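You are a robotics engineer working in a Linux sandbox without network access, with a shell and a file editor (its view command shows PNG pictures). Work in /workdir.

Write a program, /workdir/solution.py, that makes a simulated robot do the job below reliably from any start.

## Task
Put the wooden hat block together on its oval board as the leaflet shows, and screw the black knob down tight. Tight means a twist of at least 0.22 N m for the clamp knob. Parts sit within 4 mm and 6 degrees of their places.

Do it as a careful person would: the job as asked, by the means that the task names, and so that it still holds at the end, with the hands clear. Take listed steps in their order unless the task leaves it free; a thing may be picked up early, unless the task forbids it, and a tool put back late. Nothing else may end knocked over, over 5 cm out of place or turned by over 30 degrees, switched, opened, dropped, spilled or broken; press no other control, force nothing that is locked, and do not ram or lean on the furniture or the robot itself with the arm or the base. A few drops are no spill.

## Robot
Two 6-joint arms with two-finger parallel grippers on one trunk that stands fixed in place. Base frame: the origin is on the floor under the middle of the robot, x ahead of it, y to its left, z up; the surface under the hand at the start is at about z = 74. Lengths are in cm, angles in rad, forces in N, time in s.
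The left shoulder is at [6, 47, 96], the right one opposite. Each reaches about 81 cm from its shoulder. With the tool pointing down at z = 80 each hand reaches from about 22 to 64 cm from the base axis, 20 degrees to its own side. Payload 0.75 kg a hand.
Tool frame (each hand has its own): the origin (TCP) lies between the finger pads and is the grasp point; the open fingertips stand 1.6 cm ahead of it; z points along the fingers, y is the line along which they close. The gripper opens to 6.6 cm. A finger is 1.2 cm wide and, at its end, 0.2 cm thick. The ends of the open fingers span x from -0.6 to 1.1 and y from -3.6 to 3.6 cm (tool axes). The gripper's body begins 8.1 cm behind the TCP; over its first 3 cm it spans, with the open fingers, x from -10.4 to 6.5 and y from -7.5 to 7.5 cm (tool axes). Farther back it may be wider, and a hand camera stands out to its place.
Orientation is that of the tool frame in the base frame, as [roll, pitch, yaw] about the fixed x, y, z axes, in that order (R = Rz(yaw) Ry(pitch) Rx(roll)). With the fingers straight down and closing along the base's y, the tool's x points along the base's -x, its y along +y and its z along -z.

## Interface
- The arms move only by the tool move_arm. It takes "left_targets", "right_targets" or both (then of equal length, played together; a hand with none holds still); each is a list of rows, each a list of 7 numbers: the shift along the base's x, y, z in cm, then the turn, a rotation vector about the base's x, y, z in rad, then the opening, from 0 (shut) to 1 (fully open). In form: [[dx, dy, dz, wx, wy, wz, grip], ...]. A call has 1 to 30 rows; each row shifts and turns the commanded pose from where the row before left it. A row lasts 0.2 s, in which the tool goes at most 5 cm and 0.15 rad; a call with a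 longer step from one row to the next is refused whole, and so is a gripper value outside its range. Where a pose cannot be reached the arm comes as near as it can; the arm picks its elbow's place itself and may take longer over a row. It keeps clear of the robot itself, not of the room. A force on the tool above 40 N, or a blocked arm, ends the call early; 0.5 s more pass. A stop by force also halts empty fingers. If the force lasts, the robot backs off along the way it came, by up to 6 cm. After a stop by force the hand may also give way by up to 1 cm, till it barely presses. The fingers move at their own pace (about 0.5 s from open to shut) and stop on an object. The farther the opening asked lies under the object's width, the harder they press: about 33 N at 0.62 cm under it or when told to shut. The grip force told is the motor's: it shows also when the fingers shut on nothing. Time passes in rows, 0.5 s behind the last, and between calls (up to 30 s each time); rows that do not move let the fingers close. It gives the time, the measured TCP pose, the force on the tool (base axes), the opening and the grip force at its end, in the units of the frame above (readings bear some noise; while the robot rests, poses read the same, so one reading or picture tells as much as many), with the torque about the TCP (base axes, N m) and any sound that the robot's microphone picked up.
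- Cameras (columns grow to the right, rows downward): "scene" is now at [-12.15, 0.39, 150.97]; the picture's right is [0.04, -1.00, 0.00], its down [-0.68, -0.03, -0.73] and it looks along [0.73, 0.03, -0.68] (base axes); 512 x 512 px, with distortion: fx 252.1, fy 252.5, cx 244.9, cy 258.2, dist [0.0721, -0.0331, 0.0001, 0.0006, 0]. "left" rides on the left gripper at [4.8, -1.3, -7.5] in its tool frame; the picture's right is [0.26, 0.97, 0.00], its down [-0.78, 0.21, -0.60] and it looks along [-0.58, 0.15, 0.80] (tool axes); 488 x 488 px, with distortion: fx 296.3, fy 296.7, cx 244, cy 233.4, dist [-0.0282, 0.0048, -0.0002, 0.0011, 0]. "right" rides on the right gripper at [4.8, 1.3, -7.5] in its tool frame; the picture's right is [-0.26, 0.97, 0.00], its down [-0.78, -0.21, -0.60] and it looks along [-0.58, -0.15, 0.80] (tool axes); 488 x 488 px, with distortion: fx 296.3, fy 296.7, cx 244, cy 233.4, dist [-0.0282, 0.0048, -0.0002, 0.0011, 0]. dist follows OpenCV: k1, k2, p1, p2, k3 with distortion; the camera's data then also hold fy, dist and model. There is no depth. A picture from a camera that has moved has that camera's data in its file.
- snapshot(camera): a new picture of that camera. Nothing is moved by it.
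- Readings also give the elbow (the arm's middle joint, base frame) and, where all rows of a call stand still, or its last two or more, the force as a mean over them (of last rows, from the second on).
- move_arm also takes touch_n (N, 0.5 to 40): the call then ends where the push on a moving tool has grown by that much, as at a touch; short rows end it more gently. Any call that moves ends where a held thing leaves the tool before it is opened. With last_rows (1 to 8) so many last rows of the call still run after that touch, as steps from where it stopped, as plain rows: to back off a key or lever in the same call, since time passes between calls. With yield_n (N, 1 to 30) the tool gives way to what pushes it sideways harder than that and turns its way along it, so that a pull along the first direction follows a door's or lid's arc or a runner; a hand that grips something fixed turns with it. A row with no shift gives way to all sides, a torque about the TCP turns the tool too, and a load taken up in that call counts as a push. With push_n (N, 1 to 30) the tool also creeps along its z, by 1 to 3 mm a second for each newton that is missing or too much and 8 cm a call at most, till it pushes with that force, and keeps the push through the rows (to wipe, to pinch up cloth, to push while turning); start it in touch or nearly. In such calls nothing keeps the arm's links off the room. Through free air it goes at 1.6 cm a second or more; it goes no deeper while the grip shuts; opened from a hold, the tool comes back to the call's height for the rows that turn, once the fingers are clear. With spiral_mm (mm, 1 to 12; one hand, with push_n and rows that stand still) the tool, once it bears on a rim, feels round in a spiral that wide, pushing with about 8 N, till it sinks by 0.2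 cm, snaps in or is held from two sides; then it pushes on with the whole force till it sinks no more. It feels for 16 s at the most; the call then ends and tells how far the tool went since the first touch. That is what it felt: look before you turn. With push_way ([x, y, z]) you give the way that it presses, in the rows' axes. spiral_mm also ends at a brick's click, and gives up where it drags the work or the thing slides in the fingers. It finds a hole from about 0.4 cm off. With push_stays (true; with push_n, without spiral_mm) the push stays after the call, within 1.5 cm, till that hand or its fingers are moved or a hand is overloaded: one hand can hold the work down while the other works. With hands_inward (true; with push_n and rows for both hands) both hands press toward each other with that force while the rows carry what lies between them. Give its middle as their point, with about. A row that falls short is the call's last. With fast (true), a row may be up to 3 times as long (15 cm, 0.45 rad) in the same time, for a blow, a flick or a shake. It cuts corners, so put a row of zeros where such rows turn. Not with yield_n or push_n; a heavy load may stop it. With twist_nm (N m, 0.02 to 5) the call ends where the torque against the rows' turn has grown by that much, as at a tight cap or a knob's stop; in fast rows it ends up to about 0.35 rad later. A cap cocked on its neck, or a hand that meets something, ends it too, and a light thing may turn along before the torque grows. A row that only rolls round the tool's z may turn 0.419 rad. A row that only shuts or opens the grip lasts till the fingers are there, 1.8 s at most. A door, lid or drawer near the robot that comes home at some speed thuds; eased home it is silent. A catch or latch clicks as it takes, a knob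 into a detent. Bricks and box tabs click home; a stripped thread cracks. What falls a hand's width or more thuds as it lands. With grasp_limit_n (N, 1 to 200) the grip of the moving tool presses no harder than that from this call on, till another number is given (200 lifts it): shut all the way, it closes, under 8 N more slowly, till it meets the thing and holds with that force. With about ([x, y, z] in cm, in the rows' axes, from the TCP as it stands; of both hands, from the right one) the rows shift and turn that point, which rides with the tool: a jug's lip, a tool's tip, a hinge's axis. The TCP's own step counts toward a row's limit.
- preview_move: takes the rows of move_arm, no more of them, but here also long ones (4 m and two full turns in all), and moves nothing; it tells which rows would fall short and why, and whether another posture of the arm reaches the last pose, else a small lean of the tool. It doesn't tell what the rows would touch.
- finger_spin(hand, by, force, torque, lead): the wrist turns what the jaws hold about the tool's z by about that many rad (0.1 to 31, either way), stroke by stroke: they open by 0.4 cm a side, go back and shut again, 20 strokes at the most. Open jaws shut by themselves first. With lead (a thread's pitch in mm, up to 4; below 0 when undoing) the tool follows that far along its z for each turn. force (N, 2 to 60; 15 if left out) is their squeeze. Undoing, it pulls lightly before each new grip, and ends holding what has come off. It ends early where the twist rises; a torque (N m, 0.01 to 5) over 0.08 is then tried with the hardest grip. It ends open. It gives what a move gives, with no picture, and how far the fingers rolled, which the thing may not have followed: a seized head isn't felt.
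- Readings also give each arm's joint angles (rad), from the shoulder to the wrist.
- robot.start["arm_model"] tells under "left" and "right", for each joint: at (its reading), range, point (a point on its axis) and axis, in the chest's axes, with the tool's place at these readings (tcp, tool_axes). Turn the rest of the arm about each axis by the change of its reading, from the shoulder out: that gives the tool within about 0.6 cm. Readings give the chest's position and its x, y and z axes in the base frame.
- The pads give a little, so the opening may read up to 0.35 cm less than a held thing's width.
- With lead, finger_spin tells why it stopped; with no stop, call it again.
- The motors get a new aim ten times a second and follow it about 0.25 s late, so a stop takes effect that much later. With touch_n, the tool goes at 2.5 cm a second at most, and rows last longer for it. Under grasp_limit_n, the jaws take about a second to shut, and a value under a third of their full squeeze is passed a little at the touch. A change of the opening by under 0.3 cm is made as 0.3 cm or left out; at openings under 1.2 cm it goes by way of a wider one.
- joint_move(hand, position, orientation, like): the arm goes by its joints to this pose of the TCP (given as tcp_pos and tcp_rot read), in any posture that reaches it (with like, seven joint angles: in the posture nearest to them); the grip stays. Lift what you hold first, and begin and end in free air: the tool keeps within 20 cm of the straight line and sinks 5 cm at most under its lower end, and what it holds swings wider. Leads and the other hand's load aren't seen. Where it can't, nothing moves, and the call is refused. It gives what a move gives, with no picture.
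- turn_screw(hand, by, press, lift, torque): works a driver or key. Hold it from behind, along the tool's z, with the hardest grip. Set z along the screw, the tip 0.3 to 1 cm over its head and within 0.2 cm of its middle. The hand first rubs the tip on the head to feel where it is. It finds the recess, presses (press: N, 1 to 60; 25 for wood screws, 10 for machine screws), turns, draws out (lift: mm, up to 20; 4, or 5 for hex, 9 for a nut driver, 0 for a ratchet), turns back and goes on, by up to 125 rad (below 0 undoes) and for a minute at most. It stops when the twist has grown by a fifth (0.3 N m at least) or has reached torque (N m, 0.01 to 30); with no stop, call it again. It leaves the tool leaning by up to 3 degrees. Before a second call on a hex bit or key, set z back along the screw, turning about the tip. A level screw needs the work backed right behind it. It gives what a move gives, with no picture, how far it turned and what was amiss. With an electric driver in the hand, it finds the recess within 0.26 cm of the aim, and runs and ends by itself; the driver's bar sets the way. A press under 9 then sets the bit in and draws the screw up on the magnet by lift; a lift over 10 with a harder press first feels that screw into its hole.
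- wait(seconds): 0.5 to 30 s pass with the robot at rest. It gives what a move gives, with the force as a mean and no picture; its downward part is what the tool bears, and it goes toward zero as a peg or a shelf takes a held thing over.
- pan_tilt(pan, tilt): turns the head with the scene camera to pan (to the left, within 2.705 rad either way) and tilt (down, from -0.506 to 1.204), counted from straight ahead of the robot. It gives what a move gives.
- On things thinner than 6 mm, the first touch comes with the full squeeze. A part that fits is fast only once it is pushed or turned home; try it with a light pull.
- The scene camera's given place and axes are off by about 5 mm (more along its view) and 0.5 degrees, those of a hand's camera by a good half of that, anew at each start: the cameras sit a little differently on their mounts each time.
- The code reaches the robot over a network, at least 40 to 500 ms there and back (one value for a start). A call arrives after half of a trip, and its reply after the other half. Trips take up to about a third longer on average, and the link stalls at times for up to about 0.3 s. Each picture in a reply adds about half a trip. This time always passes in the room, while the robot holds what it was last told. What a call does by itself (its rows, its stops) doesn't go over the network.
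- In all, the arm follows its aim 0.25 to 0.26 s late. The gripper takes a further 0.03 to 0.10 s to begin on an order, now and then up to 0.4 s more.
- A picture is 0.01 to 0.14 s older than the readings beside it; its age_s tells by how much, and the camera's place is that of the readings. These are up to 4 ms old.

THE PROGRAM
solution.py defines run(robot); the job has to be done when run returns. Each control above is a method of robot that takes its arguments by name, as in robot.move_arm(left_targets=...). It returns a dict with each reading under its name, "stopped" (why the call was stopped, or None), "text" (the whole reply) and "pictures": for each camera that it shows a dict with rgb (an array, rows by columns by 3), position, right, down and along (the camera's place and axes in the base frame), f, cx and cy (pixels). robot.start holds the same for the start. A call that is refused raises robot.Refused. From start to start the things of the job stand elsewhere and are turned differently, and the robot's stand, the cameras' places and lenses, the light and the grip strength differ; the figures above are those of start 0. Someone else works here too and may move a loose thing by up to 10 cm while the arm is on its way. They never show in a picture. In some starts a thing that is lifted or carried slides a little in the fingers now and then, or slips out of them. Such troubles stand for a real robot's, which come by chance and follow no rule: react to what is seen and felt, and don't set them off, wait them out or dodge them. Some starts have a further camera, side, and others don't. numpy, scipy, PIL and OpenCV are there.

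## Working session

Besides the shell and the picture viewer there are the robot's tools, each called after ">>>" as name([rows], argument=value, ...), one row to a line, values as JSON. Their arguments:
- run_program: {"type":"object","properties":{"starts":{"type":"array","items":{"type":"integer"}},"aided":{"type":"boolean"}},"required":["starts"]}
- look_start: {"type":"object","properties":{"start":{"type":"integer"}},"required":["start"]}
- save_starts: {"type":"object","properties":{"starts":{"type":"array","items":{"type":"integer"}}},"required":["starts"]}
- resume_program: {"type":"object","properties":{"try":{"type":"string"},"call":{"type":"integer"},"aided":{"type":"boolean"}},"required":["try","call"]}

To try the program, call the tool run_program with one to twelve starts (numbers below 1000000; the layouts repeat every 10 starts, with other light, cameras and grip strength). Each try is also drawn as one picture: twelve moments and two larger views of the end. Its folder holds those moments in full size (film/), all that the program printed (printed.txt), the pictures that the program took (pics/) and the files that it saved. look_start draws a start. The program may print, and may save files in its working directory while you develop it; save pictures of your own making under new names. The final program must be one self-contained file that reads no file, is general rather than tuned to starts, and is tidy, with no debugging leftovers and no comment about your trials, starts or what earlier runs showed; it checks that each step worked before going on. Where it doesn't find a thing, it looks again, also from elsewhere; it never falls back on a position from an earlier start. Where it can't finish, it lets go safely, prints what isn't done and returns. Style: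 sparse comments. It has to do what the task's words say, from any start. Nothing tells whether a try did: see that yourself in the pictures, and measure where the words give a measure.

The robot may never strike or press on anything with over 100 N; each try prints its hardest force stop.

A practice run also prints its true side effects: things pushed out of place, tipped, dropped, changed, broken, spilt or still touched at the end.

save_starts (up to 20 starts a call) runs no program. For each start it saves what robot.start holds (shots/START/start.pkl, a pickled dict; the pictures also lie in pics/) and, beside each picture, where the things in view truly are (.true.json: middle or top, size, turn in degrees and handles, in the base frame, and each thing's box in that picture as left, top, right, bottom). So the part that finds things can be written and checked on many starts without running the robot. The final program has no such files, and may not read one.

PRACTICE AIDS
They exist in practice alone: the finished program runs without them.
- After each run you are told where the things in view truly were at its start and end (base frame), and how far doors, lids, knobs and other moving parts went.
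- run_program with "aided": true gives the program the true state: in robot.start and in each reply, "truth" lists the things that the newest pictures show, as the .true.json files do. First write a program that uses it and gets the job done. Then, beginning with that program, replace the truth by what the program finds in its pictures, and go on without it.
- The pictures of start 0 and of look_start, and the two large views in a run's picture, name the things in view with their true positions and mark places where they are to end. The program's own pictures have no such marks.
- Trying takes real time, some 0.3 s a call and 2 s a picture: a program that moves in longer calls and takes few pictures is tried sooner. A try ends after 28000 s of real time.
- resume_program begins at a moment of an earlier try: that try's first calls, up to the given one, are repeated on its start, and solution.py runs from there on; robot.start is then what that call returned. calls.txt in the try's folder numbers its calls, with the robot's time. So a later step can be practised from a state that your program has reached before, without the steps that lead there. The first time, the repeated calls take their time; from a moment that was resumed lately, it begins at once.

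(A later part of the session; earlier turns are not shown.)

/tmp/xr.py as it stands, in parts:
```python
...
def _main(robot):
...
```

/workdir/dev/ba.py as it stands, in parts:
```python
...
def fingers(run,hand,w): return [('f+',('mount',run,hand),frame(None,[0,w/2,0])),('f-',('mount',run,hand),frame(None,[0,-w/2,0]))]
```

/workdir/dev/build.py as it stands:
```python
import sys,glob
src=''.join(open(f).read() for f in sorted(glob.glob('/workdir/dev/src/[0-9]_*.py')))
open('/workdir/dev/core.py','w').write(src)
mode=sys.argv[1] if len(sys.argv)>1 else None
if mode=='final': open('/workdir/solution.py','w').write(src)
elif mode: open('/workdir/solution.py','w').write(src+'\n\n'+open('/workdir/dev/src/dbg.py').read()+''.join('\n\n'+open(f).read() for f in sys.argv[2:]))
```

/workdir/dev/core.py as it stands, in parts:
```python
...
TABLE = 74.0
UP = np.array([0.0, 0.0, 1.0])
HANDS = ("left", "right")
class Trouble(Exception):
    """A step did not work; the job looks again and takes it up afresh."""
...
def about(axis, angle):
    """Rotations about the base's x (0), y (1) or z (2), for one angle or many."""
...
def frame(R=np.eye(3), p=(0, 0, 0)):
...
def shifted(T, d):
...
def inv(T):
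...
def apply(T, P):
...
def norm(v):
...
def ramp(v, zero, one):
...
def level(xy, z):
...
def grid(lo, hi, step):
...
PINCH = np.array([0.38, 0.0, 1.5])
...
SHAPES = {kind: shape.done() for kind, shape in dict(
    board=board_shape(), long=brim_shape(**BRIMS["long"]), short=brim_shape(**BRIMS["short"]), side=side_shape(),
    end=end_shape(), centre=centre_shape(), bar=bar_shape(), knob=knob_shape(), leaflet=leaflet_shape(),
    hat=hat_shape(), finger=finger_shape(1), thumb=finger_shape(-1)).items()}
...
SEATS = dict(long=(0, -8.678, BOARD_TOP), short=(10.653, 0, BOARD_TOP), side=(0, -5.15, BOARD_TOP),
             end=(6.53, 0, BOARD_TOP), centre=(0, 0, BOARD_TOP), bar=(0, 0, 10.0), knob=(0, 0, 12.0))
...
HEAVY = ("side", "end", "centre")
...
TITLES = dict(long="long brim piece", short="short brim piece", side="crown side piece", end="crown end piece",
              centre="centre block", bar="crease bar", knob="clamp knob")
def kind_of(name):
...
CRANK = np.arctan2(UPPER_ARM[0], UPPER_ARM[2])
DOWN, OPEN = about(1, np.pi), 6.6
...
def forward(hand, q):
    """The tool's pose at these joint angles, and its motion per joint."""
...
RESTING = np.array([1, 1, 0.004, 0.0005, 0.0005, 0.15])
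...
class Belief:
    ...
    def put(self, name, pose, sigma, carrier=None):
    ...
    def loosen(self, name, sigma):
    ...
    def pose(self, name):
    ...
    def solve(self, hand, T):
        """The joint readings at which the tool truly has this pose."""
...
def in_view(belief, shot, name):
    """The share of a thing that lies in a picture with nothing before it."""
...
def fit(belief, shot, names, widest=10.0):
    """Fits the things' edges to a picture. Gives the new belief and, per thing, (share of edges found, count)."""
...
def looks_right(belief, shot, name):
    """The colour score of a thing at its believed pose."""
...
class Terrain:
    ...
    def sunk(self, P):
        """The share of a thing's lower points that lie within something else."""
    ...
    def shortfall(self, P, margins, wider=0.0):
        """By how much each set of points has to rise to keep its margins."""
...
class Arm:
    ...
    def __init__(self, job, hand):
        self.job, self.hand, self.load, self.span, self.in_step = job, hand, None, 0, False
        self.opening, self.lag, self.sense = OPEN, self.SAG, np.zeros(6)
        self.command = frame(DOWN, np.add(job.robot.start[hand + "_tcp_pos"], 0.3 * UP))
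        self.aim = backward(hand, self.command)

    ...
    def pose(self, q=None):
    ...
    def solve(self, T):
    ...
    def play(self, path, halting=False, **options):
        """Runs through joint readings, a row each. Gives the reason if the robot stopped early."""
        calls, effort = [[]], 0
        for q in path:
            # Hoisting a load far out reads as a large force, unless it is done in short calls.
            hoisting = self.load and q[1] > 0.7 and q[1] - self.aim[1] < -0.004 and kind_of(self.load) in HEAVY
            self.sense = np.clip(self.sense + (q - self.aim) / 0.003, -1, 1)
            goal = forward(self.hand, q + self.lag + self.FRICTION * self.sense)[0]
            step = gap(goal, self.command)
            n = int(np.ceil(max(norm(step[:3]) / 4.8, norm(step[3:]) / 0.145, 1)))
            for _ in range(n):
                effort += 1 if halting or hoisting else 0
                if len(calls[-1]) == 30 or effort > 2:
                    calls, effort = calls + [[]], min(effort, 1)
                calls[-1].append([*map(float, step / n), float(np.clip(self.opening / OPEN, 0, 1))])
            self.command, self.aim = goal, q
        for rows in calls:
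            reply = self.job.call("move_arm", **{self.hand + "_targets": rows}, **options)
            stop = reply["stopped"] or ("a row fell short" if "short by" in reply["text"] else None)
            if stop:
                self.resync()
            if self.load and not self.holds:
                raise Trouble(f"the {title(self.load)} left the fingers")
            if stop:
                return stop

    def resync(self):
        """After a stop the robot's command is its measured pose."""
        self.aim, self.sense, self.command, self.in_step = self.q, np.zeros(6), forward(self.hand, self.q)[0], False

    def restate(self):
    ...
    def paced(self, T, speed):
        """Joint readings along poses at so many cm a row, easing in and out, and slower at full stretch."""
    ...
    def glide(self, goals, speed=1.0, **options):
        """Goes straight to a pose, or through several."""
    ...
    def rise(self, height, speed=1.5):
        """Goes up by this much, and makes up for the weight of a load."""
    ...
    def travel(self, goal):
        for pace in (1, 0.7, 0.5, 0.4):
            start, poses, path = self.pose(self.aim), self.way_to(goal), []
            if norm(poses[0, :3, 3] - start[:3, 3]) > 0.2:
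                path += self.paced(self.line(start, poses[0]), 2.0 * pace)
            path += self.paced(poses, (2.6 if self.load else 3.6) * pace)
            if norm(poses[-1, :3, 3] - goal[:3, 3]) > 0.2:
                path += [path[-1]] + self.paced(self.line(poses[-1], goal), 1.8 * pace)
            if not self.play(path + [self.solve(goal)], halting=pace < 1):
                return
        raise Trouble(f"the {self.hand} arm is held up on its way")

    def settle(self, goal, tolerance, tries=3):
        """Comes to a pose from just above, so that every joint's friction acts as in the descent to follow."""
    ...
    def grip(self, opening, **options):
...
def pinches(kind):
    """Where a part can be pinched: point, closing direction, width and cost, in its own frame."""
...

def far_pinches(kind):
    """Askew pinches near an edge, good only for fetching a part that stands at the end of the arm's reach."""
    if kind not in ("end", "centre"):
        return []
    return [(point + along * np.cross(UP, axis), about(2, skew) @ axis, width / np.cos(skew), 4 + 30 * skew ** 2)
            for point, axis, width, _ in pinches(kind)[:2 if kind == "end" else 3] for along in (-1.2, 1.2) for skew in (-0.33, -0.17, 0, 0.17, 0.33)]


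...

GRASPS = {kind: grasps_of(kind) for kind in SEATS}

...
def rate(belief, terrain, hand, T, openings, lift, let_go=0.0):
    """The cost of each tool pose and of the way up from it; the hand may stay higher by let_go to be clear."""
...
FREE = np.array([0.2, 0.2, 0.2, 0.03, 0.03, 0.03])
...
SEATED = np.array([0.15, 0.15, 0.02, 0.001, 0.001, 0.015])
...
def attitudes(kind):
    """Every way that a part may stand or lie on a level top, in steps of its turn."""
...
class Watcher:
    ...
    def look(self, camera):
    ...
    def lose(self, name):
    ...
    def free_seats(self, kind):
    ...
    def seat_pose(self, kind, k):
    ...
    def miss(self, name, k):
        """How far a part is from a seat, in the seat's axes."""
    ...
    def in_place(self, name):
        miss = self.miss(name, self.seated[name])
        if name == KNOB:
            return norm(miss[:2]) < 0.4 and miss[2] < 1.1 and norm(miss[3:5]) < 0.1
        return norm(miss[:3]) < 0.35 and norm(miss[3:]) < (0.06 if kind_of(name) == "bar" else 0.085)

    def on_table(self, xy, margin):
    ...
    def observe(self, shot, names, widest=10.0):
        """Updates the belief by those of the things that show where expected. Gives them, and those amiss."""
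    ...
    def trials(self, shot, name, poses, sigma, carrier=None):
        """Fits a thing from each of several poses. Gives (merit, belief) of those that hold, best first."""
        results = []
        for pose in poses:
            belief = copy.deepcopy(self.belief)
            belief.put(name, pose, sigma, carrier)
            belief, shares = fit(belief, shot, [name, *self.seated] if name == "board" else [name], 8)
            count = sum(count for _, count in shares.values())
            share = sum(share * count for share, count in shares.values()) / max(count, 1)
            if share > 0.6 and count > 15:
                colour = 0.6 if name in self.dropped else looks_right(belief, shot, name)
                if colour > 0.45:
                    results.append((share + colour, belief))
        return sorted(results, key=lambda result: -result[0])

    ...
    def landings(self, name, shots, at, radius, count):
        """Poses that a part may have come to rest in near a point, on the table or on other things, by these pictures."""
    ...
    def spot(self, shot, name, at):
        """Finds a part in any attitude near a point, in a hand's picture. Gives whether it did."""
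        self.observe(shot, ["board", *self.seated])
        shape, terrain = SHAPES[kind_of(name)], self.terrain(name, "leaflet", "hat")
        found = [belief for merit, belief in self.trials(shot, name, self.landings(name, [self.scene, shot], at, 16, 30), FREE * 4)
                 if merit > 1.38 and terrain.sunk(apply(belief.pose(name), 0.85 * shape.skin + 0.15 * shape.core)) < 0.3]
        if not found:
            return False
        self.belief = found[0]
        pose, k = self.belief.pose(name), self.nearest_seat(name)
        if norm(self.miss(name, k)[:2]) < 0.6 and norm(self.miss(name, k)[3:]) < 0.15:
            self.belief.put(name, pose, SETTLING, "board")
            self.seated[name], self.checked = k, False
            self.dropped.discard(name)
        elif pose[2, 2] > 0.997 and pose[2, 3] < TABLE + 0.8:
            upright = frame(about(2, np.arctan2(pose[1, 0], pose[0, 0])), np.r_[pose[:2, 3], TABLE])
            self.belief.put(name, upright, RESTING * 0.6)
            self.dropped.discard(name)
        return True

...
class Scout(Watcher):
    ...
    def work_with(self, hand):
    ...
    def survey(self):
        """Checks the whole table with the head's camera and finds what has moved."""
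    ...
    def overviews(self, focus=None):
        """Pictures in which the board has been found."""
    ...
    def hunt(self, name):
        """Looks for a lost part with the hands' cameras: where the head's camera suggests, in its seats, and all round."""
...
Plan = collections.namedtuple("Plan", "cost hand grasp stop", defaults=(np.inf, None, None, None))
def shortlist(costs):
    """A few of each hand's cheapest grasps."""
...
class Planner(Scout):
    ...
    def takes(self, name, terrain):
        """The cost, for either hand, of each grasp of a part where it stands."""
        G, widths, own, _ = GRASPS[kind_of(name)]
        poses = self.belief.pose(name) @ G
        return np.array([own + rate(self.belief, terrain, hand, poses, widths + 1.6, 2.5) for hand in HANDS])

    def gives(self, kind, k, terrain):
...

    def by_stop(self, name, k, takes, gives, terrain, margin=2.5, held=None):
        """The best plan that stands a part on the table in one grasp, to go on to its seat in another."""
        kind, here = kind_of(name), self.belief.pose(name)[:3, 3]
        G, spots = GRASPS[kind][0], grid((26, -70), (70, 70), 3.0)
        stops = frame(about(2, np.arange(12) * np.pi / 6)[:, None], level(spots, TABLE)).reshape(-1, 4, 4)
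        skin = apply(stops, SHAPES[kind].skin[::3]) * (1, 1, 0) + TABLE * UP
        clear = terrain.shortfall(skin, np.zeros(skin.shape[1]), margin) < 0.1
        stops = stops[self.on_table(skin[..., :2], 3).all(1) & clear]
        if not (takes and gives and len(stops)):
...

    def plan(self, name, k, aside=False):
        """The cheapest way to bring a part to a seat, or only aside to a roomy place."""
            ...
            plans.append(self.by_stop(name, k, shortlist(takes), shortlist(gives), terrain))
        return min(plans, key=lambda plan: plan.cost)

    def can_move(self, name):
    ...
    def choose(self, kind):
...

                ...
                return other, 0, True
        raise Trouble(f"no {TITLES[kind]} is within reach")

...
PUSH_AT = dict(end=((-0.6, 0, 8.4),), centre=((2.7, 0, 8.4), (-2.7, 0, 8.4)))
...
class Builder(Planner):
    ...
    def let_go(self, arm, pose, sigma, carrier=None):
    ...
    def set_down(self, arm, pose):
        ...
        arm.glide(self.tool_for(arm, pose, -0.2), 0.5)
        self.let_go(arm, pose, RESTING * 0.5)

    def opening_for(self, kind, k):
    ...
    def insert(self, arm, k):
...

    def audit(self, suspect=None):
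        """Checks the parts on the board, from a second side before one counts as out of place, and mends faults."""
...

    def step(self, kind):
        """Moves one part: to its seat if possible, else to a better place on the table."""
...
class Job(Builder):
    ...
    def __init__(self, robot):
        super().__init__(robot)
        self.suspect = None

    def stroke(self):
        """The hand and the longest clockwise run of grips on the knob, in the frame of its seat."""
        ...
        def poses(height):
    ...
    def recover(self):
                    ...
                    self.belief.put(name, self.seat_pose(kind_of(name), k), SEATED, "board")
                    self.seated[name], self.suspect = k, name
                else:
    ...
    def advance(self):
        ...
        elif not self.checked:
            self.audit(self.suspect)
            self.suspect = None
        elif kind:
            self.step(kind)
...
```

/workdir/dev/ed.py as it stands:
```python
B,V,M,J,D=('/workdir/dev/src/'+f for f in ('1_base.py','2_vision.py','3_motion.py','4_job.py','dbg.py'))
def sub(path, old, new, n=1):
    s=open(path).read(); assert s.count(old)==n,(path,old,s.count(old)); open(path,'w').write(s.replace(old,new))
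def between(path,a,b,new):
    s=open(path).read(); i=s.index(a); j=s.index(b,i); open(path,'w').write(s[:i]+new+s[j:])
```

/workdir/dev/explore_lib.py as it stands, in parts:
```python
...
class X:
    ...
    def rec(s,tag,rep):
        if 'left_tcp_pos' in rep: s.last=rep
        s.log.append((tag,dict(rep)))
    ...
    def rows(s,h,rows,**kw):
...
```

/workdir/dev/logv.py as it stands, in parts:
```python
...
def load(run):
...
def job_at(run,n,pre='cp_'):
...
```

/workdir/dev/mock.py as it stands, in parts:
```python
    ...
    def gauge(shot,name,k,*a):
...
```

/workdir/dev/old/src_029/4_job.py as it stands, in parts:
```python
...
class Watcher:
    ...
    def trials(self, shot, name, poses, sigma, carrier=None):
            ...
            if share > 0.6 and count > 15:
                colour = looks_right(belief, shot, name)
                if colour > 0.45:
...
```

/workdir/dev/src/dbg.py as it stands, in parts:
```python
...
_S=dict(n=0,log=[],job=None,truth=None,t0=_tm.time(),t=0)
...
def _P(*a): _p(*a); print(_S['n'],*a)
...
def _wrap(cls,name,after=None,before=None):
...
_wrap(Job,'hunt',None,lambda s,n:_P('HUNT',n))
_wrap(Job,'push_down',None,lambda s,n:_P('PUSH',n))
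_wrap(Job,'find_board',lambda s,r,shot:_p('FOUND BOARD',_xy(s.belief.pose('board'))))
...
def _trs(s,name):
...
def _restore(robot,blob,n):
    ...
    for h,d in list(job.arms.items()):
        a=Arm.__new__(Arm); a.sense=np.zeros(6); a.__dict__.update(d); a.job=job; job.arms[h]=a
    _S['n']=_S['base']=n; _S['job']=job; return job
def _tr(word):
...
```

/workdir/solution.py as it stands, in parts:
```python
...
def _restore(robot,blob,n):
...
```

```bash
cd /workdir/dev; cat res.py; cat > /tmp/e1.py <<'E'
import sys; sys.path.insert(0,'/workdir/dev')
from ed import *
between(J,'    def push_down(self, name):','    def audit(self',
'''    def reach_in(self, T, opening, above):
        """Brings an empty hand just over the handiest of these poses. Gives the arm and that pose."""
        terrain = self.terrain()
        costs = np.array([rate(self.belief, terrain, hand, shifted(T, 0.5 * UP), opening, above + 1) for hand in HANDS])
        if not np.isfinite(costs).any():
            raise Trouble("no hand gets at the work")
        side, i = np.unravel_index(costs.argmin(), costs.shape)
        arm = self.work_with(HANDS[side])
        arm.opening = opening
        arm.travel(shifted(T[i], (above + 1) * UP))
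        self.observe(self.look(arm.hand), ["board", *self.seated])
        arm.settle(shifted(T[i], above * UP), 0.2)
        return arm, T[i]

    def push_down(self, name):
        """Pushes a hanging part home with the shut fingers."""
        azimuth, lean = np.reshape(np.meshgrid(np.arange(24) * np.pi / 12, np.linspace(-0.5, 0.5, 7)), (2, -1))
        R, height = about(2, azimuth) @ DOWN @ about(1, lean), self.miss(name, self.seated[name])[2]
        tops = apply(self.belief.pose(name), PUSH_AT[kind_of(name)])
        arm, T = self.reach_in(np.vstack([frame(R, at - R @ PINCH) for at in tops]), 0, 1)
        arm.glide(shifted(T, -(height + 0.7) * UP), 0.4)
        arm.rise(height + 3)

    def spread(self, depth):
        """Eases the crown's ends out to the brim, by opening the fingers between them on either side of the rod."""
        azimuth, lean = np.reshape(np.meshgrid((-np.pi / 2, np.pi / 2), np.linspace(-0.7, 0.7, 15)), (2, -1))
        R = about(2, azimuth) @ DOWN @ about(1, lean)
        arm, T = self.reach_in(self.belief.pose("board") @ frame(R, SEATS["bar"] - R @ (PINCH - depth * UP)), 3.6, depth + 1.5)
        arm.glide(T, 0.5)
        for opening in (*np.linspace(4.5, OPEN, 7), 4.5):
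            arm.grip(opening)
        arm.rise(5)

''')
E
python /tmp/e1.py; ls ../runs/031_start9/cp_3*; ls ../runs/031_start3/cp_[56]*; ls ../runs/031_start0/cp_[23]* ../runs/031_start17/cp_3*
```

```text
import sys,glob,base64,subprocess,zlib
run,n,code=sys.argv[1],int(sys.argv[2]),sys.argv[3]
d=glob.glob('/workdir/runs/'+(run if '_' in run else '%03d_*'%int(run)))[0]
blob=base64.b64encode(zlib.compress(open(f'{d}/cp_{n}.pkl','rb').read())).decode()
body=''.join('    '+l+'\n' for l in code.split('\n'))
open('/tmp/xr.py','w').write(f"import base64 as _b64, zlib as _zl\n_BLOB={blob!r}\ndef _main(robot):\n    job=_restore(robot,_zl.decompress(_b64.b64decode(_BLOB)),{n})\n{body}")
subprocess.run(['python','/workdir/dev/build.py','dbg','/tmp/xr.py']); print(d.split('/')[-1],n)
../runs/031_start9/cp_308.pkl
../runs/031_start9/cp_350.pkl
../runs/031_start9/cp_37.pkl
../runs/031_start3/cp_515.pkl
../runs/031_start3/cp_519.pkl
../runs/031_start3/cp_523.pkl
../runs/031_start3/cp_550.pkl
../runs/031_start3/cp_563.pkl
../runs/031_start3/cp_568.pkl
../runs/031_start3/cp_572.pkl
../runs/031_start3/cp_587.pkl
../runs/031_start3/cp_591.pkl
../runs/031_start3/cp_595.pkl
../runs/031_start3/cp_597.pkl
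../runs/031_start3/cp_600.pkl
../runs/031_start3/cp_602.pkl
../runs/031_start3/cp_605.pkl
../runs/031_start3/cp_607.pkl
../runs/031_start3/cp_610.pkl
../runs/031_start3/cp_612.pkl
../runs/031_start3/cp_615.pkl
../runs/031_start3/cp_617.pkl
../runs/031_start3/cp_62.pkl
../runs/031_start3/cp_620.pkl
../runs/031_start3/cp_622.pkl
../runs/031_start3/cp_625.pkl
../runs/031_start3/cp_627.pkl
../runs/031_start0/cp_202.pkl
../runs/031_start0/cp_236.pkl
../runs/031_start0/cp_257.pkl
../runs/031_start0/cp_278.pkl
../runs/031_start0/cp_283.pkl
../runs/031_start0/cp_287.pkl
../runs/031_start0/cp_306.pkl
../runs/031_start0/cp_311.pkl
../runs/031_start0/cp_313.pkl
../runs/031_start0/cp_316.pkl
../runs/031_start0/cp_318.pkl
../runs/031_start0/cp_321.pkl
../runs/031_start0/cp_323.pkl
../runs/031_start0/cp_326.pkl
../runs/031_start0/cp_328.pkl
../runs/031_start0/cp_33.pkl
../runs/031_start0/cp_331.pkl
../runs/031_start0/cp_333.pkl
../runs/031_start0/cp_336.pkl
../runs/031_start0/cp_338.pkl
../runs/031_start0/cp_341.pkl
../runs/031_start0/cp_343.pkl
../runs/031_start0/cp_346.pkl
../runs/031_start0/cp_348.pkl
../runs/031_start0/cp_351.pkl
../runs/031_start0/cp_353.pkl
../runs/031_start0/cp_356.pkl
../runs/031_start0/cp_358.pkl
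../runs/031_start17/cp_300.pkl
../runs/031_start17/cp_304.pkl
../runs/031_start17/cp_321.pkl
../runs/031_start17/cp_341.pkl
../runs/031_start17/cp_346.pkl
../runs/031_start17/cp_350.pkl
../runs/031_start17/cp_381.pkl
../runs/031_start17/cp_384.pkl
../runs/031_start17/cp_387.pkl
../runs/031_start17/cp_389.pkl
../runs/031_start17/cp_392.pkl
../runs/031_start17/cp_394.pkl
../runs/031_start17/cp_397.pkl
../runs/031_start17/cp_399.pkl
```

```bash
cd /workdir/dev; python res.py 031_start9 350 "job.survey()
job.spread(1.4)
job.audit('end 2')
for n in ('end 1','end 2'): _P(n,_f(job.miss(n,job.seated[n])),_tmiss(job,n,job.seated[n]))
job.park()"; python smoke.py 2>&1 | head -3 | cut -c1-200
```

```text
031_start9 350
Traceback (most recent call last):
  File "solution", line 2226, in run
  File "solution", line 2237, in _main
```

>>> resume_program(try="031_start9", call=350, aided=true)

```text
start 9: the program ran to its end; ended at 811 s after 21 calls; force stops 0; side effects: none; picture: runs/032_start9/film.png
truly, at the start (base frame, cm): block board middle [50.5, 15.0, 80.8], turned -90.0 degrees; long brim piece middle [44.9, 60.0, 75.1], turned 167.0 degrees; long brim piece middle [35.6, -21.0, 75.1], turned -97.0 degrees; short brim piece middle [43.8, 40.6, 75.1], turned 178.0 degrees; short brim piece middle [49.5, -28.7, 75.1], turned 167.0 degrees; crown side piece middle [63.6, 49.2, 78.6], turned -105.0 degrees; crown side piece middle [68.2, -27.1, 78.6], turned -160.0 degrees; crown end piece middle [69.7, 32.1, 78.2], turned 10.0 degrees; crown end piece middle [65.4, -5.4, 78.2], turned -59.0 degrees; centre block middle [49.4, -9.3, 78.2], turned 81.0 degrees; dark crease bar middle [53.6, 42.8, 75.0], turned -88.0 degrees; clamp knob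 middle [32.5, 33.4, 75.0], turned 170.0 degrees
truly, at the end (base frame, cm): block board middle [42.9, 10.5, 80.8], turned -95.0 degrees; long brim piece middle [51.7, 9.7, 76.9], turned 85.0 degrees; long brim piece middle [34.2, 11.3, 76.9], turned -95.0 degrees; short brim piece middle [43.9, 21.1, 76.9], turned 85.0 degrees; short brim piece middle [42.0, -0.2, 76.9], turned -95.0 degrees; crown side piece middle [48.2, 10.1, 80.4], turned 85.0 degrees; crown side piece middle [37.8, 11.0, 80.4], turned -95.0 degrees; crown end piece middle [43.7, 17.1, 80.0], turned 85.0 degrees; crown end piece middle [42.3, 3.8, 80.0], turned -95.0 degrees; centre block middle [49.4, -9.3, 78.2], turned 81.0 degrees; dark crease bar middle [53.6, 42.8, 75.0], turned -88.0 degrees; clamp knob middle [32.5, 33.4, 75.0], turned 170.0 degrees
370 end 1 (-0.39 0.02 0.02 | -0.0 -0.0 0.8) T(0.20 -0.01 0.00 | tilt 0 yaw 0)
370 end 2 (0.19 -0.13 0.00 | -0.0 0.0 0.0) T(0.11 -0.22 0.00 | tilt 0 yaw 0)
371 END t 811 real 650 cpu 4
```

```bash
cd /workdir/dev; cat > /tmp/x.txt <<'E'
job.survey()
name='centre 1'
for force in (6,15,200):
    P=job.belief.pose(name); up=np.sign(P[2,1]); c=[]
    for sx in (1,-1):
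        out=np.array([sx,0,1])/2**.5; pt=np.array([3.8*sx,up*.6,8.4])-1.5*out; ax=np.array([1,0,-sx])/2**.5
        for s in (1,-1):
            for lean in (0,.15,-.15):
                z=np.array([0,-up,0]); y=s*ax; R=np.c_[np.cross(y,z),y,z]@about(1,lean); c.append(P@frame(R,pt-R@PINCH))
    c=np.array(c); terrain=job.terrain(name)
    costs=np.array([rate(job.belief,terrain,h,c,OPEN,5) for h in HANDS]); side,i=np.unravel_index(costs.argmin(),costs.shape); _P(costs.min(),HANDS[side],i)
    arm=job.work_with(HANDS[side]); T=c[i]; G=inv(P)@T; arm.opening=OPEN
    arm.travel(shifted(T,6*UP)); job.belief.loosen(name,FREE); job.observe(job.look(arm.hand),[name]); T=job.belief.pose(name)@G
    arm.settle(shifted(T,3*UP),.2); arm.glide(T,.6); job.look(arm.hand); _P('before',_trs(job,name))
    arm.grip(0,grasp_limit_n=force); arm.grip(0); job.look(arm.hand); _P('force',force,'width',arm.width,job.reply[arm.hand+'_grasp_force'],_trs(job,name))
    if arm.width>2:
        arm.rise(2,.5); job.look(arm.hand); _P('lifted',arm.width,_trs(job,name))
        arm.rise(3,.5); job.look(arm.hand); _P('lifted',arm.width,_trs(job,name))
        arm.glide(T,.5)
    arm.grip(OPEN); arm.rise(9); job.lose(name); job.dropped.add(name); job.survey(); job.hunt(name)
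E
python res.py 031_start3 591 "$(cat /tmp/x.txt)"
```

```text
031_start3 591
```

>>> resume_program(try="031_start3", call=591, aided=true)

```text
start 3: the program ran to its end; ended at 1302 s after 45 calls; force stops 0; side effects: none; picture: runs/033_start3/film.png
truly, at the start (base frame, cm): block board middle [48.7, 4.5, 80.8], turned -91.0 degrees; long brim piece middle [35.3, 40.2, 75.1], turned -88.0 degrees; long brim piece middle [34.3, -28.3, 75.1], turned 99.0 degrees; short brim piece middle [44.9, 32.4, 75.1], turned -179.0 degrees; short brim piece middle [45.6, -21.0, 75.1], turned 176.0 degrees; crown side piece middle [62.9, 34.7, 78.6], turned -79.0 degrees; crown side piece middle [65.3, -30.6, 78.6], turned -150.0 degrees; crown end piece middle [69.5, 20.8, 78.2], turned -83.0 degrees; crown end piece middle [53.7, -17.8, 78.2], turned -90.0 degrees; centre block middle [54.1, -42.8, 78.2], turned 164.0 degrees; dark crease bar middle [53.5, 32.8, 75.0], turned -92.0 degrees; clamp knob middle [43.9, 48.1, 75.0], turned 77.0 degrees
truly, at the end (base frame, cm): block board middle [53.6, 8.9, 80.8], turned -91.0 degrees; long brim piece middle [62.4, 8.7, 76.9], turned 89.0 degrees; long brim piece middle [44.8, 9.1, 76.9], turned -91.0 degrees; short brim piece middle [53.7, 19.6, 76.9], turned 89.0 degrees; short brim piece middle [53.4, -1.8, 76.9], turned -91.0 degrees; crown side piece middle [48.4, 9.0, 80.4], turned -90.0 degrees; crown side piece middle [58.8, 8.8, 80.4], turned 90.0 degrees; crown end piece middle [53.8, 2.3, 80.0], turned -90.0 degrees; crown end piece middle [53.8, 15.5, 80.0], turned 90.0 degrees; centre block middle [44.4, -28.8, 76.4], turned -125.0 degrees; dark crease bar middle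 [53.7, 33.2, 75.0], turned -90.0 degrees; clamp knob middle [43.9, 48.1, 75.0], turned 77.0 degrees
593 0.0005711582230756116 right 9
598 before T[43.2, -20.1, 76.4] tilt 90 yaw -128.0
601 force 6 width 0.0 17.4 T[43.6, -23.2, 76.4] tilt 90 yaw -127.0
605 HUNT centre 1
607 0.0005683003819110422 right 9
613 before T[43.6, -23.2, 76.4] tilt 90 yaw -127.0
616 force 15 width 0.0 13.1 T[44.0, -26.5, 76.4] tilt 90 yaw -126.0
620 HUNT centre 1
622 0.002233662193238663 right 6
627 before T[44.0, -26.5, 76.4] tilt 90 yaw -126.0
630 force 200 width 0.0 25.2 T[44.4, -28.8, 76.4] tilt 90 yaw -125.0
634 HUNT centre 1
636 END t 1302 real 981 cpu 11
```

```bash
cd /workdir/dev; cat > spoteval.py <<'E'
import sys; sys.path.insert(0,'/workdir/dev')
from logv import *
import re
NAMES={'long brim piece':'long','short brim piece':'short','crown side piece':'side','crown end piece':'end','centre block':'centre','dark crease bar':'bar','clamp knob':'knob'}
def one(run,n):
    job=job_at(run,n,'sp_'); shot,name,at=job.args; shape=SHAPES[kind_of(name)]
    job.observe(shot,['board',*job.seated]); terrain=job.terrain(name,'leaflet','hat'); out=[]
    for merit,b in job.trials(shot,name,job.landings(name,[job.scene,shot],at,16,30),FREE*4):
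        T=b.pose(name); sunk=terrain.sunk(apply(T,.85*shape.skin+.15*shape.core))
        if sunk>=.3: continue
        P=apply(T,shape.A); c=(P.min(0)+P.max(0))/2
        d=min([norm(c-t['centre']) for t in job.truth if NAMES.get(t['name'])==kind_of(name)],default=99)
        sk=apply(T,shape.skin); fl=-terrain.shortfall(sk,np.zeros(len(sk)),.25)
        cnt=fit(b,shot,[name])[1].get(name,(0,0))[1]
        out.append('%s m%.2f n%d col%.2f sc%.2f fl%.1f v%.2f'%('TRUE ' if d<2 else 'false',merit-.6,cnt,looks_right(b,shot,name),looks_right(b,job.scene,name),fl,in_view(b,shot,name)))
        break
    if out and float(out[0][7:11])>.7: print(run[4:],n,name,*out,flush=True)
if __name__=='__main__':
  for run in sys.argv[1:]:
    for f in sorted(glob.glob(f'/workdir/runs/{run}/sp_*.pkl'),key=lambda f:int(f.split('sp_')[1][:-4])):
        one(run,int(f.split('sp_')[1][:-4]))
E
(python spoteval.py 031_start0 031_start3 031_start8 031_start11 031_start15 > /tmp/s1.txt 2>&1 &  python spoteval.py 031_start9 031_start16 031_start17 > /tmp/s2.txt 2>&1; wait); cat /tmp/s1.txt /tmp/s2.txt | sort -k5,5 -s
```

```text
start0 59 long 1 TRUE  m0.93 n173 col0.84 sc0.77 fl0.1 v1.00
start0 150 short 2 TRUE  m0.99 n146 col0.97 sc0.87 fl-0.0 v1.00
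start0 283 side 1 TRUE  m1.00 n118 col0.93 sc0.80 fl0.0 v1.00
start3 386 end 2 TRUE  m0.99 n87 col0.98 sc0.86 fl0.1 v1.00
start3 469 end 1 TRUE  m1.00 n91 col0.91 sc0.83 fl0.1 v1.00
start3 519 end 1 TRUE  m0.99 n82 col0.96 sc0.83 fl0.1 v1.00
start3 568 centre 1 TRUE  m0.99 n105 col0.98 sc0.86 fl-0.0 v1.00
start3 591 centre 1 TRUE  m1.00 n102 col0.97 sc0.89 fl-0.1 v1.00
start11 157 side 2 TRUE  m1.00 n87 col0.97 sc0.81 fl-0.1 v1.00
start11 247 end 2 TRUE  m1.00 n91 col0.97 sc0.89 fl0.1 v1.00
start11 281 end 1 TRUE  m0.99 n89 col0.95 sc0.79 fl-0.0 v1.00
start11 301 centre 1 TRUE  m0.98 n119 col0.94 sc0.88 fl0.1 v1.00
start11 332 end 1 TRUE  m0.97 n71 col0.92 sc0.80 fl0.1 v0.97
start15 91 long 1 TRUE  m0.95 n166 col0.95 sc0.88 fl-0.2 v1.00
start15 364 end 2 TRUE  m1.00 n97 col0.97 sc0.72 fl-0.1 v1.00
start9 55 long 2 TRUE  m0.96 n168 col0.77 sc0.64 fl-0.8 v1.00
start16 48 long 2 TRUE  m0.99 n186 col0.83 sc0.72 fl-0.1 v1.00
start16 182 short 2 TRUE  m0.98 n139 col0.97 sc0.76 fl-0.2 v1.00
start16 319 side 1 TRUE  m0.88 n140 col0.92 sc0.88 fl0.0 v1.00
start17 48 long 2 TRUE  m0.98 n164 col0.95 sc0.88 fl-0.1 v1.00
start17 158 short 2 TRUE  m1.00 n146 col0.96 sc0.79 fl-0.0 v0.99
start17 226 short 2 TRUE  m0.99 n146 col0.95 sc0.89 fl-0.0 v1.00
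start17 277 side 2 TRUE  m1.00 n113 col0.90 sc0.84 fl-1.8 v1.00
start17 346 side 1 TRUE  m1.00 n99 col0.91 sc0.74 fl-8.6 v1.00
start8 224 short 2 false m0.74 n40 col0.61 sc0.21 fl-0.9 v0.69
start8 264 short 2 false m0.97 n17 col0.39 sc0.23 fl9.1 v0.16
start9 777 centre 1 false m0.72 n54 col0.40 sc0.33 fl0.1 v0.72
start9 785 centre 1 false m0.87 n26 col0.40 sc0.18 fl-0.4 v0.19
start9 803 bar 1 false m0.83 n16 col0.56 sc0.56 fl-4.0 v0.38
start9 830 centre 1 false m0.79 n22 col0.26 sc0.26 fl2.4 v0.42
start9 863 centre 1 false m0.78 n31 col0.38 sc0.32 fl3.3 v0.56
start9 888 centre 1 false m0.86 n17 col0.41 sc0.29 fl-3.1 v0.09
start16 91 knob 1 false m0.86 n37 col0.62 sc0.00 fl0.9 v1.00
start17 300 side 2 false m1.00 n110 col0.90 sc0.91 fl-0.1 v1.00
```

```bash
cd /workdir/runs; grep -l "left the fingers" 02*/log.txt 030*/log.txt | while read f; do grep -h -A0 "left the fingers" $f | sed "s/\['[^]]*\]//; s/TROUBLE ('the //; s/left the fingers',)//; s/  */ /g; s|^|$(dirname $f) |"; done | cut -c1-150; cat > /tmp/t3.py <<'E'
import sys; sys.path.insert(0,'/workdir/dev')
from logv import *
for run,n,word in [a.split(':') for a in sys.argv[1:]]:
    L=load(run); n=int(n)-L.get('base',0)
    c,k,r=L['log'][n]; h='left' if 'left_targets' in k else 'right'; rows=np.array(k[h+'_targets'])
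    print(run,len(rows),'step %.1f'%norm(rows[:,:3]).mean(),r['stopped'],r[h+'_tcp_pos'],'prev',L['log'][n-1][2].get(h+'_tcp_pos'),L['log'][n-2][2].get(h+'_tcp_pos'))
    for e in L['log'][n:n+8]:
        t=[(t['centre'],t.get('tilt'),t['yaw']) for t in e[2].get('truth') or [] if word in t['name']]
        if e[0]=='snapshot' and t: print('   ',t); break
E
```

```text
027_start4  319 628.1 short brim piece [('short 1', '(44.1 -12.6 80.1 -96)', 0.0)]
029_start2  215 435.6 short brim piece [('short 2', '(31.6 -13.4 76.5 30)', 0.0)]
029_start2 --
029_start2  296 598.6 crown side piece [('side 2', '(45.6 -14.3 79.7 -68)', 0.0)]
029_start4  319 623.6 centre block [('centre 1', '(38.5 -32.5 81.3 136)', 0.0)]
029_start7  36 96.0 long brim piece [('long 2', '(30.6 35.5 76.7 -89)', 0.0)]
```

```bash
cd /workdir/runs; python /tmp/t3.py 027_start4:319:short 029_start2:215:short 029_start2:296:side 029_start4:319:centre 029_start7:36:long 031_start3:563:centre | cut -c1-260
```

```text
027_start4 12 step 1.1 stopped in row 7 (right hand): the held thing left the tool; the commanded pose is now the measured one [44.13, -13.06, 82.58] prev None [37.23, -19.87, 78.84]
    [([48.3, 49.7, 75.1], 0, -9.0), ([40.5, -16.3, 76.1], 18, -111.0)]
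029_start2 5 step 0.8 stopped in row 5 (right hand): the held thing left the tool; the commanded pose is now the measured one [32.62, -12.37, 79.19] prev [32.79, -12.4, 76.65] [32.76, -12.39, 76.66]
    [([52.8, 7.1, 76.9], 0, 3.0), ([31.9, -13.4, 75.1], 0, 27.0)]
029_start2 30 step 0.9 stopped in row 30 (right hand): the held thing left the tool; the commanded pose is now the measured one [45.27, -12.2, 87.27] prev None [51.08, -28.8, 82.75]
    [([42.0, 11.8, 80.4], 0, -178.0), ([45.9, -16.6, 78.6], 0, -82.0)]
029_start4 26 step 2.1 stopped in row 8 (right hand): the held thing left the tool; the commanded pose is now the measured one [39.29, -32.72, 89.89] prev None [35.53, -50.32, 84.79]
    [([32.1, -41.9, 76.4], 90, -58.0)]
029_start7 5 step 0.7 stopped in row 5 (left hand): the held thing left the tool; the commanded pose is now the measured one [28.79, 34.99, 79.21] prev [28.77, 34.89, 76.51] [28.8, 34.87, 76.55]
    [([30.0, 35.5, 75.1], 0, -83.0), ([31.6, -31.3, 75.1], 0, -90.0)]
031_start3 10 step 1.4 stopped in row 10 (right hand): the held thing left the tool; the commanded pose is now the measured one [50.14, -32.42, 85.08] prev None [54.03, -43.06, 85.01]
    [([50.5, -35.0, 78.2], 0, -155.0)]
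```

```bash
cd /workdir/dev; cat > /tmp/e2.py <<'E'
import sys; sys.path.insert(0,'/workdir/dev')
from ed import *
# gentle re-ramp after stops
sub(M,"""            n = int(np.ceil(max(norm(step[:3]) / 4.8, norm(step[3:]) / 0.145, 1)))
""","""            n = int(np.ceil(max(norm(step[:3]) / (0.8 if self.halted else 4.8), norm(step[3:]) / 0.145, 1)))
""")
sub(M,"self.command, self.aim = goal, q\n","self.command, self.aim, self.halted = goal, q, False\n")
sub(M,"""        self.aim, self.sense, self.command, self.in_step = self.q, np.zeros(6), forward(self.hand, self.q)[0], False
""","""        self.aim, self.sense, self.command = self.q, np.zeros(6), forward(self.hand, self.q)[0]
        self.in_step, self.halted = False, True
""")
sub(M,"self.job, self.hand, self.load, self.span, self.in_step = job, hand, None, 0, False","self.job, self.hand, self.load, self.span, self.in_step, self.halted = job, hand, None, 0, False, False")
sub(M,"path += self.paced(poses, (2.6 if self.load else 3.6) * pace)","path += self.paced(poses, (3.6 if not self.load else 1.8 if kind_of(self.load) in HEAVY else 2.6) * pace)")
between(M,"def far_pinches(kind):","GRASPS = {",
'''def fetching_pinches(kind):
    """Pinches good only for fetching a part: askew at the end of the arm's reach, or round its middle where it lies."""
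    if kind not in ("end", "centre"):
        return []
    plain = pinches(kind)[:2 if kind == "end" else 3]
    return ([(point + along * np.cross(UP, axis), about(2, skew) @ axis, width / np.cos(skew), 4 + 30 * skew ** 2,
              range(35, 66, 5)) for point, axis, width, _ in plain
             for along in (-1.2, 1.2) for skew in (-0.33, -0.17, 0, 0.17, 0.33)]
            + [((point[0], 0, 4.2), axis, width, 4, range(50, 131, 10)) for point, axis, width, _ in plain])


def grasps_of(kind):
    """Tool poses in a part's frame, leaning about the closing direction; widths; costs; which may seat it."""
    poses, widths, costs, square = [], [], [], []
    plain = [(*pinch, range(0, 66, 5)) for pinch in pinches(kind)]
    for n, (point, axis, width, cost, leans) in enumerate(plain + fetching_pinches(kind)):
        for y in np.multiply.outer((1, -1), axis):
            R = np.c_[np.cross(UP, y), y, -UP] @ about(1, np.radians(np.union1d(np.negative(leans), leans)))
            unseen = np.sum((SHAPES[kind].core - point)[:2] * R[:, :2, 0], 1).clip(0)
            poses += list(frame(R, point - R @ PINCH))
            widths += [width] * len(R)
            costs += list(cost + 0.2 * unseen)
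            square += [n < len(plain)] * len(R)
    return np.array(poses), np.array(widths), np.array(costs), np.array(square)


''')
# planner
sub(J,"""        return np.array([own + rate(self.belief, terrain, hand, poses, widths + 1.6, 2.5) for hand in HANDS])
""","""        costs = np.array([own + rate(self.belief, terrain, hand, poses, widths + 1.6, 2.5) for hand in HANDS])
        stretch = ramp(np.array([self.belief.solve(hand, poses)[:, 2] for hand in HANDS]) - CRANK, 0.7, 0.35)
        return costs + 4 * (kind_of(name) in HEAVY) * stretch ** 2
""")
sub(J,'''    def by_stop(self, name, k, takes, gives, terrain, margin=2.5, held=None):
        """The best plan that stands a part on the table in one grasp, to go on to its seat in another."""
        kind, here = kind_of(name), self.belief.pose(name)[:3, 3]
        G, spots = GRASPS[kind][0], grid((26, -70), (70, 70), 3.0)
        stops = frame(about(2, np.arange(12) * np.pi / 6)[:, None], level(spots, TABLE)).reshape(-1, 4, 4)
''','''    def by_stop(self, name, k, takes, gives, terrain, margin=2.5, held=None, attitude=np.eye(3)):
        """The best plan that puts a part on the table in one grasp, to go on to its seat in another."""
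        kind, here = kind_of(name), self.belief.pose(name)[:3, 3]
        G, spots = GRASPS[kind][0], level(grid((26, -70), (70, 70), 3.0), TABLE - (SHAPES[kind].A @ attitude[2]).min())
        stops = frame((about(2, np.arange(12) * np.pi / 6) @ attitude)[:, None], spots).reshape(-1, 4, 4)
''')
sub(J,'''        return min(plans, key=lambda plan: plan.cost)
''','''        if name in self.dropped and all(np.isinf(plan.cost) for plan in plans):
            plans.append(self.turn_about(name, k, takes, terrain))
        return min(plans, key=lambda plan: plan.cost)

    def turn_about(self, name, k, takes, terrain):
        """A plan that lays a fallen part down again, so turned that it can be stood up from there."""
        G, _, own, square = GRASPS[kind_of(name)]
        slanting = np.nonzero(square & (own < 1.1) & (np.abs(G[:, 2, 2] + np.sqrt(0.5)) < 0.01))[0]
        R = attitudes(kind_of(name))
        return self.by_stop(name, k, shortlist(takes), [Plan(0, hand, i) for hand in HANDS for i in slanting], terrain,
                            attitude=R[np.argmax(R[:, 2] @ self.belief.pose(name)[2, :3])])
''')
sub(J,'''        raise Trouble(f"no {TITLES[kind]} is within reach")''','''        for name in self.dropped.intersection(names):
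            self.lose(name)
        raise Trouble(f"no {TITLES[kind]} is within reach")''')
sub(J,'''        self.let_go(arm, pose, RESTING * 0.5)
''','''        if pose[2, 2] < 0.99:
            self.dropped.add(arm.load)
        self.let_go(arm, pose, FREE if arm.load in self.dropped else RESTING * 0.5)
''')
# spot acceptance
sub(J,"colour = 0.6 if name in self.dropped else looks_right(belief, shot, name)","colour = looks_right(belief, shot, name)")
sub(J,"if merit > 1.38 and","if merit > 1.52 and")
# ends
sub(J,'''        return norm(miss[:3]) < 0.35 and norm(miss[3:]) < (0.06 if kind_of(name) == "bar" else 0.085)
''','''        askew = norm(miss[3:]) > (0.06 if kind_of(name) == "bar" else 0.085)
        return norm(miss[:3]) < 0.35 and not askew and not self.cramps(name)

    def cramps(self, name):
        """Whether a part is an end of the crown that stands too far in for the centre block to pass."""
        return kind_of(name) == "end" and "centre 1" not in self.seated and self.miss(name, self.seated[name])[0] < -0.22
''')
sub(J,'''        arm.rise(5)

''','''        arm.rise(5)
        ends = [name for name in self.seated if kind_of(name) == "end"]
        for name in ends:
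            self.belief.put(name, self.seat_pose("end", self.seated[name]), SEATED, "board")
        self.audit(*ends)

''')
between(J,"    def audit(self, suspect=None):","    def step(self, kind):",
'''    def audit(self, *suspects):
        """Checks the parts on the board, from a second side before one counts as out of place, and mends faults."""
        doubtful, missing = set(self.seated), None
        suspects = [*suspects, *(name for name in self.seated if not self.in_place(name))]
        for shot in self.overviews(*suspects[:1]):
            amiss = self.observe(shot, ["board", *self.seated])[1].union(suspects)
            unseen = {name for name in doubtful & amiss if not self.gauge(shot, name, self.seated[name])}
            missing = unseen if missing is None else missing & unseen
            doubtful = {name for name in doubtful if name in missing or not self.in_place(name)}
            if not doubtful:
                break
        if missing is None:
            raise Trouble("the hands' cameras do not see the board")
        self.checked, self.faults = True, doubtful
        for name in sorted(doubtful):
            self.mended[name] += 1
            miss, tries = self.miss(name, self.seated[name]), self.mended[name]
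            if tries > 4 or self.twist:
                continue
            if name in missing:
                self.lose(name)
                self.dropped.add(name)
            elif kind_of(name) in PUSH_AT and miss[2] > 0.3 and tries < 3:
                return self.push_down(name)
            elif self.cramps(name) and miss[2] < 0.3:
                return self.spread(1.1 + 0.3 * tries)
            elif np.isfinite(self.plan(name, self.seated[name]).cost):
                del self.seated[name]

''')
sub(J,'''        arm.rise(height + 3)
''','''        arm.rise(height + 3)
        self.audit(name)
''')
sub(J,"self.suspect = None\n\n    def stroke","self.suspects = []\n\n    def stroke")
sub(J,"self.seated[name], self.suspect = k, name","self.seated[name], self.suspects = k, [name]")
sub(J,"""            self.audit(self.suspect)
            self.suspect = None
""","""            self.audit(*self.suspects)
            self.suspects = []
""")
sub(D,"a.sense=np.zeros(6);","a.sense=np.zeros(6); a.halted=False;")
sub(D,"    _S['n']=_S['base']=n;","    job.__dict__.setdefault('suspects',[]); _S['n']=_S['base']=n;")
sub(D,"_wrap(Job,'push_down',","_wrap(Job,'spread',None,lambda s,d:_P('SPREAD',d))\n_wrap(Job,'push_down',")
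E
python /tmp/e2.py && python build.py && cat > /tmp/t4.py <<'E'
import sys; sys.path.insert(0,'/workdir/dev')
from logv import *
import time
for run,n in (('031_start11',400),('031_start15',400)):
    job=job_at(run,n)
    for name in job.dropped:
        t=time.time(); k=job.free_seats(kind_of(name))[0]; p=job.plan(name,k); print(run,name,job.belief.pose(name)[:3].round(2).tolist(),p[:3],None if p.stop is None else p.stop[:3].round(2).tolist(),time.time()-t)
        job.belief.put(name,p.stop,FREE); p=job.plan(name,k); print('  then',p[:3],None if p.stop is None else p.stop[:3].round(2).tolist())
E
python /tmp/t4.py 2>&1 | tail; (python mock.py 0 1 2 3 4 > /tmp/m1.txt 2>&1 & python mock.py 5 6 7 8 9 > /tmp/m2.txt 2>&1; wait); cat /tmp/m1.txt /tmp/m2.txt | cut -c1-250
```

```text
031_start11 end 2 [[0.75, 0.0, 0.66, 64.67], [-0.66, 0.0, 0.75, 25.96], [0.0, -1.0, 0.0, 76.51]] (np.float64(inf), 'left', np.int64(0)) None 0.1887953281402588
Traceback (most recent call last):
  File "/tmp/t4.py", line 8, in <module>
    job.belief.put(name,p.stop,FREE); p=job.plan(name,k); print('  then',p[:3],None if p.stop is None else p.stop[:3].round(2).tolist())
    ~~~~~~~~~~~~~~^^^^^^^^^^^^^^^^^^
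  File "/workdir/dev/core.py", line 371, in put
    self.local[name], self.carrier[name] = inv(self.pose(carrier)) @ pose, carrier
                                           ~~~~~~~~~~~~~~~~~~~~~~~~^~~~~~
ValueError: matmul: Input operand 1 does not have enough dimensions (has 0, gufunc core with signature (n?,k),(k,m?)->(n?,m?) requires 1)
0 robot 700s looks 129 cpu 32s OK ['short 2(41 -19)>(38 -13)', 'side 2(52 -21)>(41 -10)', 'end 2(62 -12)>(38 -7)', 'centre 1(41 -42)>(32 -4)', 'l/41']
1 robot 560s looks 114 cpu 28s OK ['end 1(64 10)>(44 22)', 'r/17']
2 robot 610s looks 114 cpu 21s OK ['end 2(71 -26)>(58 -19)', 'l/41']
3 robot 653s looks 124 cpu 28s OK ['side 1(63 35)>(61 40)', 'end 1(70 21)>(44 25)', 'centre 1(54 -43)>(32 -10)', 'l/17']
4 robot 545s looks 114 cpu 25s OK ['end 1(58 19)>(52 19)', 'r/17']
5 robot 641s looks 129 cpu 35s OK ['end 2(69 6)>(41 -19)', 'side 2(60 -19)>(32 -4)', 'end 1(66 34)>(49 28)', 'centre 1(61 -36)>(32 -7)', 'l/18']
6 robot 540s looks 109 cpu 17s OK ['l/41']
7 robot 605s looks 119 cpu 20s OK ['short 1(40 25)>(35 13)', 'side 1(59 32)>(32 13)', 'r/17']
8 robot 636s looks 119 cpu 26s OK ['short 2(51 -8)>(35 -4)', 'centre 1(45 -28)>(32 -4)', 'l/41']
9 robot 695s looks 129 cpu 30s OK ['long 2(36 -21)>(35 -10)', 'side 2(68 -27)>(35 -7)', 'end 2(65 -5)>(35 1)', 'centre 1(49 -9)>(35 -1)', 'l/41']
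```

```bash
cd /workdir/dev; cat > /tmp/e3.py <<'E'
import sys; sys.path.insert(0,'/workdir/dev')
from ed import *
between(M,"    plain = pinches(kind)[:2 if","def grasps_of",
'''    far, lying = range(35, 66, 5), range(50, 131, 10)
    return [((x, y, z) + along * np.cross(UP, axis), about(2, skew) @ axis, width / np.cos(skew), 4 + 30 * skew ** 2, leans)
            for (x, y, top), axis, width, _ in pinches(kind)[:2 if kind == "end" else 3]
            for along, z, leans in ((-1.2, top, far), (1.2, top, far), (0, 4.2, lying))
            for skew in (-0.33, -0.17, 0, 0.17, 0.33)]


''')
E
python /tmp/e3.py && python build.py && python /tmp/t4.py 2>&1 | tail
```

```text
031_start11 end 2 [[0.75, 0.0, 0.66, 64.67], [-0.66, 0.0, 0.75, 25.96], [0.0, -1.0, 0.0, 76.51]] (np.float64(10.760525168671741), 'left', np.int64(1169)) [[1.0, 0.0, 0.0, 61.2], [0.0, 0.0, 1.0, 28.3], [0.0, -1.0, 0.0, 76.4]] 1.6901414394378662
  then (np.float64(9.160989141983087), 'left', np.int64(84)) [[-1.0, -0.0, 0.0, 55.33], [0.0, -1.0, 0.0, 28.3], [0.0, 0.0, 1.0, 74.0]]
031_start15 end 2 [[-0.01, 0.48, 0.87, 61.24], [-0.0, -0.87, 0.48, 33.13], [1.0, 0.0, 0.01, 76.62]] (np.float64(9.148000760361649), 'left', np.int64(744)) [[-0.0, 0.5, 0.87, 43.6], [-0.0, -0.87, 0.5, 28.3], [1.0, 0.0, 0.0, 76.68]] 0.7749688625335693
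  then (np.float64(9.074420216257765), 'left', np.int64(22)) None
```

```bash
cd /workdir/dev; cat > res.py <<'E'
"""res.py CODE RUN:CALL [RUN:CALL ...]"""
import sys,base64,subprocess,zlib,pickle
code=sys.argv[1]; blobs=[]
for a in sys.argv[2:]:
    run,n=a.split(':'); raw=open(f'/workdir/runs/{run}/cp_{n}.pkl','rb').read(); r=pickle.loads(raw)['reply']
    blobs.append((r['left_tcp_pos']+r['right_tcp_pos']+[r['time_s']],int(n),base64.b64encode(zlib.compress(raw)).decode()))
body=''.join('    '+l+'\n' for l in code.split('\n'))
open('/tmp/xr.py','w').write(f"import base64 as _b64, zlib as _zl\n_BLOBS={blobs!r}\ndef _main(robot):\n    r=robot.start; _,n,blob=min(_BLOBS,key=lambda b:norm(np.subtract(b[0],[*r['left_tcp_pos'],*r['right_tcp_pos'],r['time_s']])))\n    job=_restore(robot,_zl.decompress(_b64.b64decode(blob)),n)\n{body}")
subprocess.run(['python','/workdir/dev/build.py','dbg','/tmp/xr.py']); print(len(open('/workdir/solution.py').read()))
E
python res.py "job.work()" 031_start15:364 031_start11:332
```

```text
1000739
```

>>> resume_program(try="031_start15", call=364, aided=true)

```text
start 15: the program ran to its end; ended at 1754 s after 497 calls; force stops 0; side effects: none; picture: runs/034_start15/film.png
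truly, at the start (base frame, cm): block board middle [49.6, 6.3, 80.8], turned -88.0 degrees; long brim piece middle [33.6, 38.5, 75.1], turned 93.0 degrees; long brim piece middle [34.6, -29.3, 75.1], turned 89.0 degrees; short brim piece middle [43.5, 34.0, 75.1], turned 2.0 degrees; short brim piece middle [45.1, -24.7, 75.1], turned -179.0 degrees; crown side piece middle [64.7, 53.0, 78.6], turned 73.0 degrees; crown side piece middle [59.7, -19.2, 78.6], turned 37.0 degrees; crown end piece middle [66.0, 33.8, 78.2], turned -110.0 degrees; crown end piece middle [69.2, 6.1, 78.2], turned 29.0 degrees; centre block middle [60.8, -36.3, 78.2], turned 25.0 degrees; dark crease bar middle [55.9, 34.3, 75.0], turned -68.0 degrees; clamp knob middle [47.8, 51.1, 75.0], turned 83.0 degrees
truly, at the end (base frame, cm): block board middle [49.7, 6.2, 80.8], turned -88.0 degrees; long brim piece middle [58.5, 6.5, 76.9], turned 92.0 degrees; long brim piece middle [40.9, 6.0, 76.9], turned -88.0 degrees; short brim piece middle [49.3, 16.8, 76.9], turned 91.0 degrees; short brim piece middle [50.1, -4.4, 76.9], turned -88.0 degrees; crown side piece middle [44.4, 6.0, 80.4], turned -87.0 degrees; crown side piece middle [54.8, 6.4, 80.4], turned 92.0 degrees; crown end piece middle [50.0, -0.4, 80.0], turned -87.0 degrees; crown end piece middle [49.2, 12.8, 80.0], turned 92.0 degrees; centre block middle [49.7, 6.3, 80.0], turned 92.0 degrees; dark crease bar middle [49.7, 6.1, 85.2], turned 92.0 degrees; clamp knob middle [49.7, 6.2, 87.2], turned 147.0 degrees
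The hat block is together, and the knob resisted 0.60 N m.
861 END t 1754 real 1933 cpu 57
```

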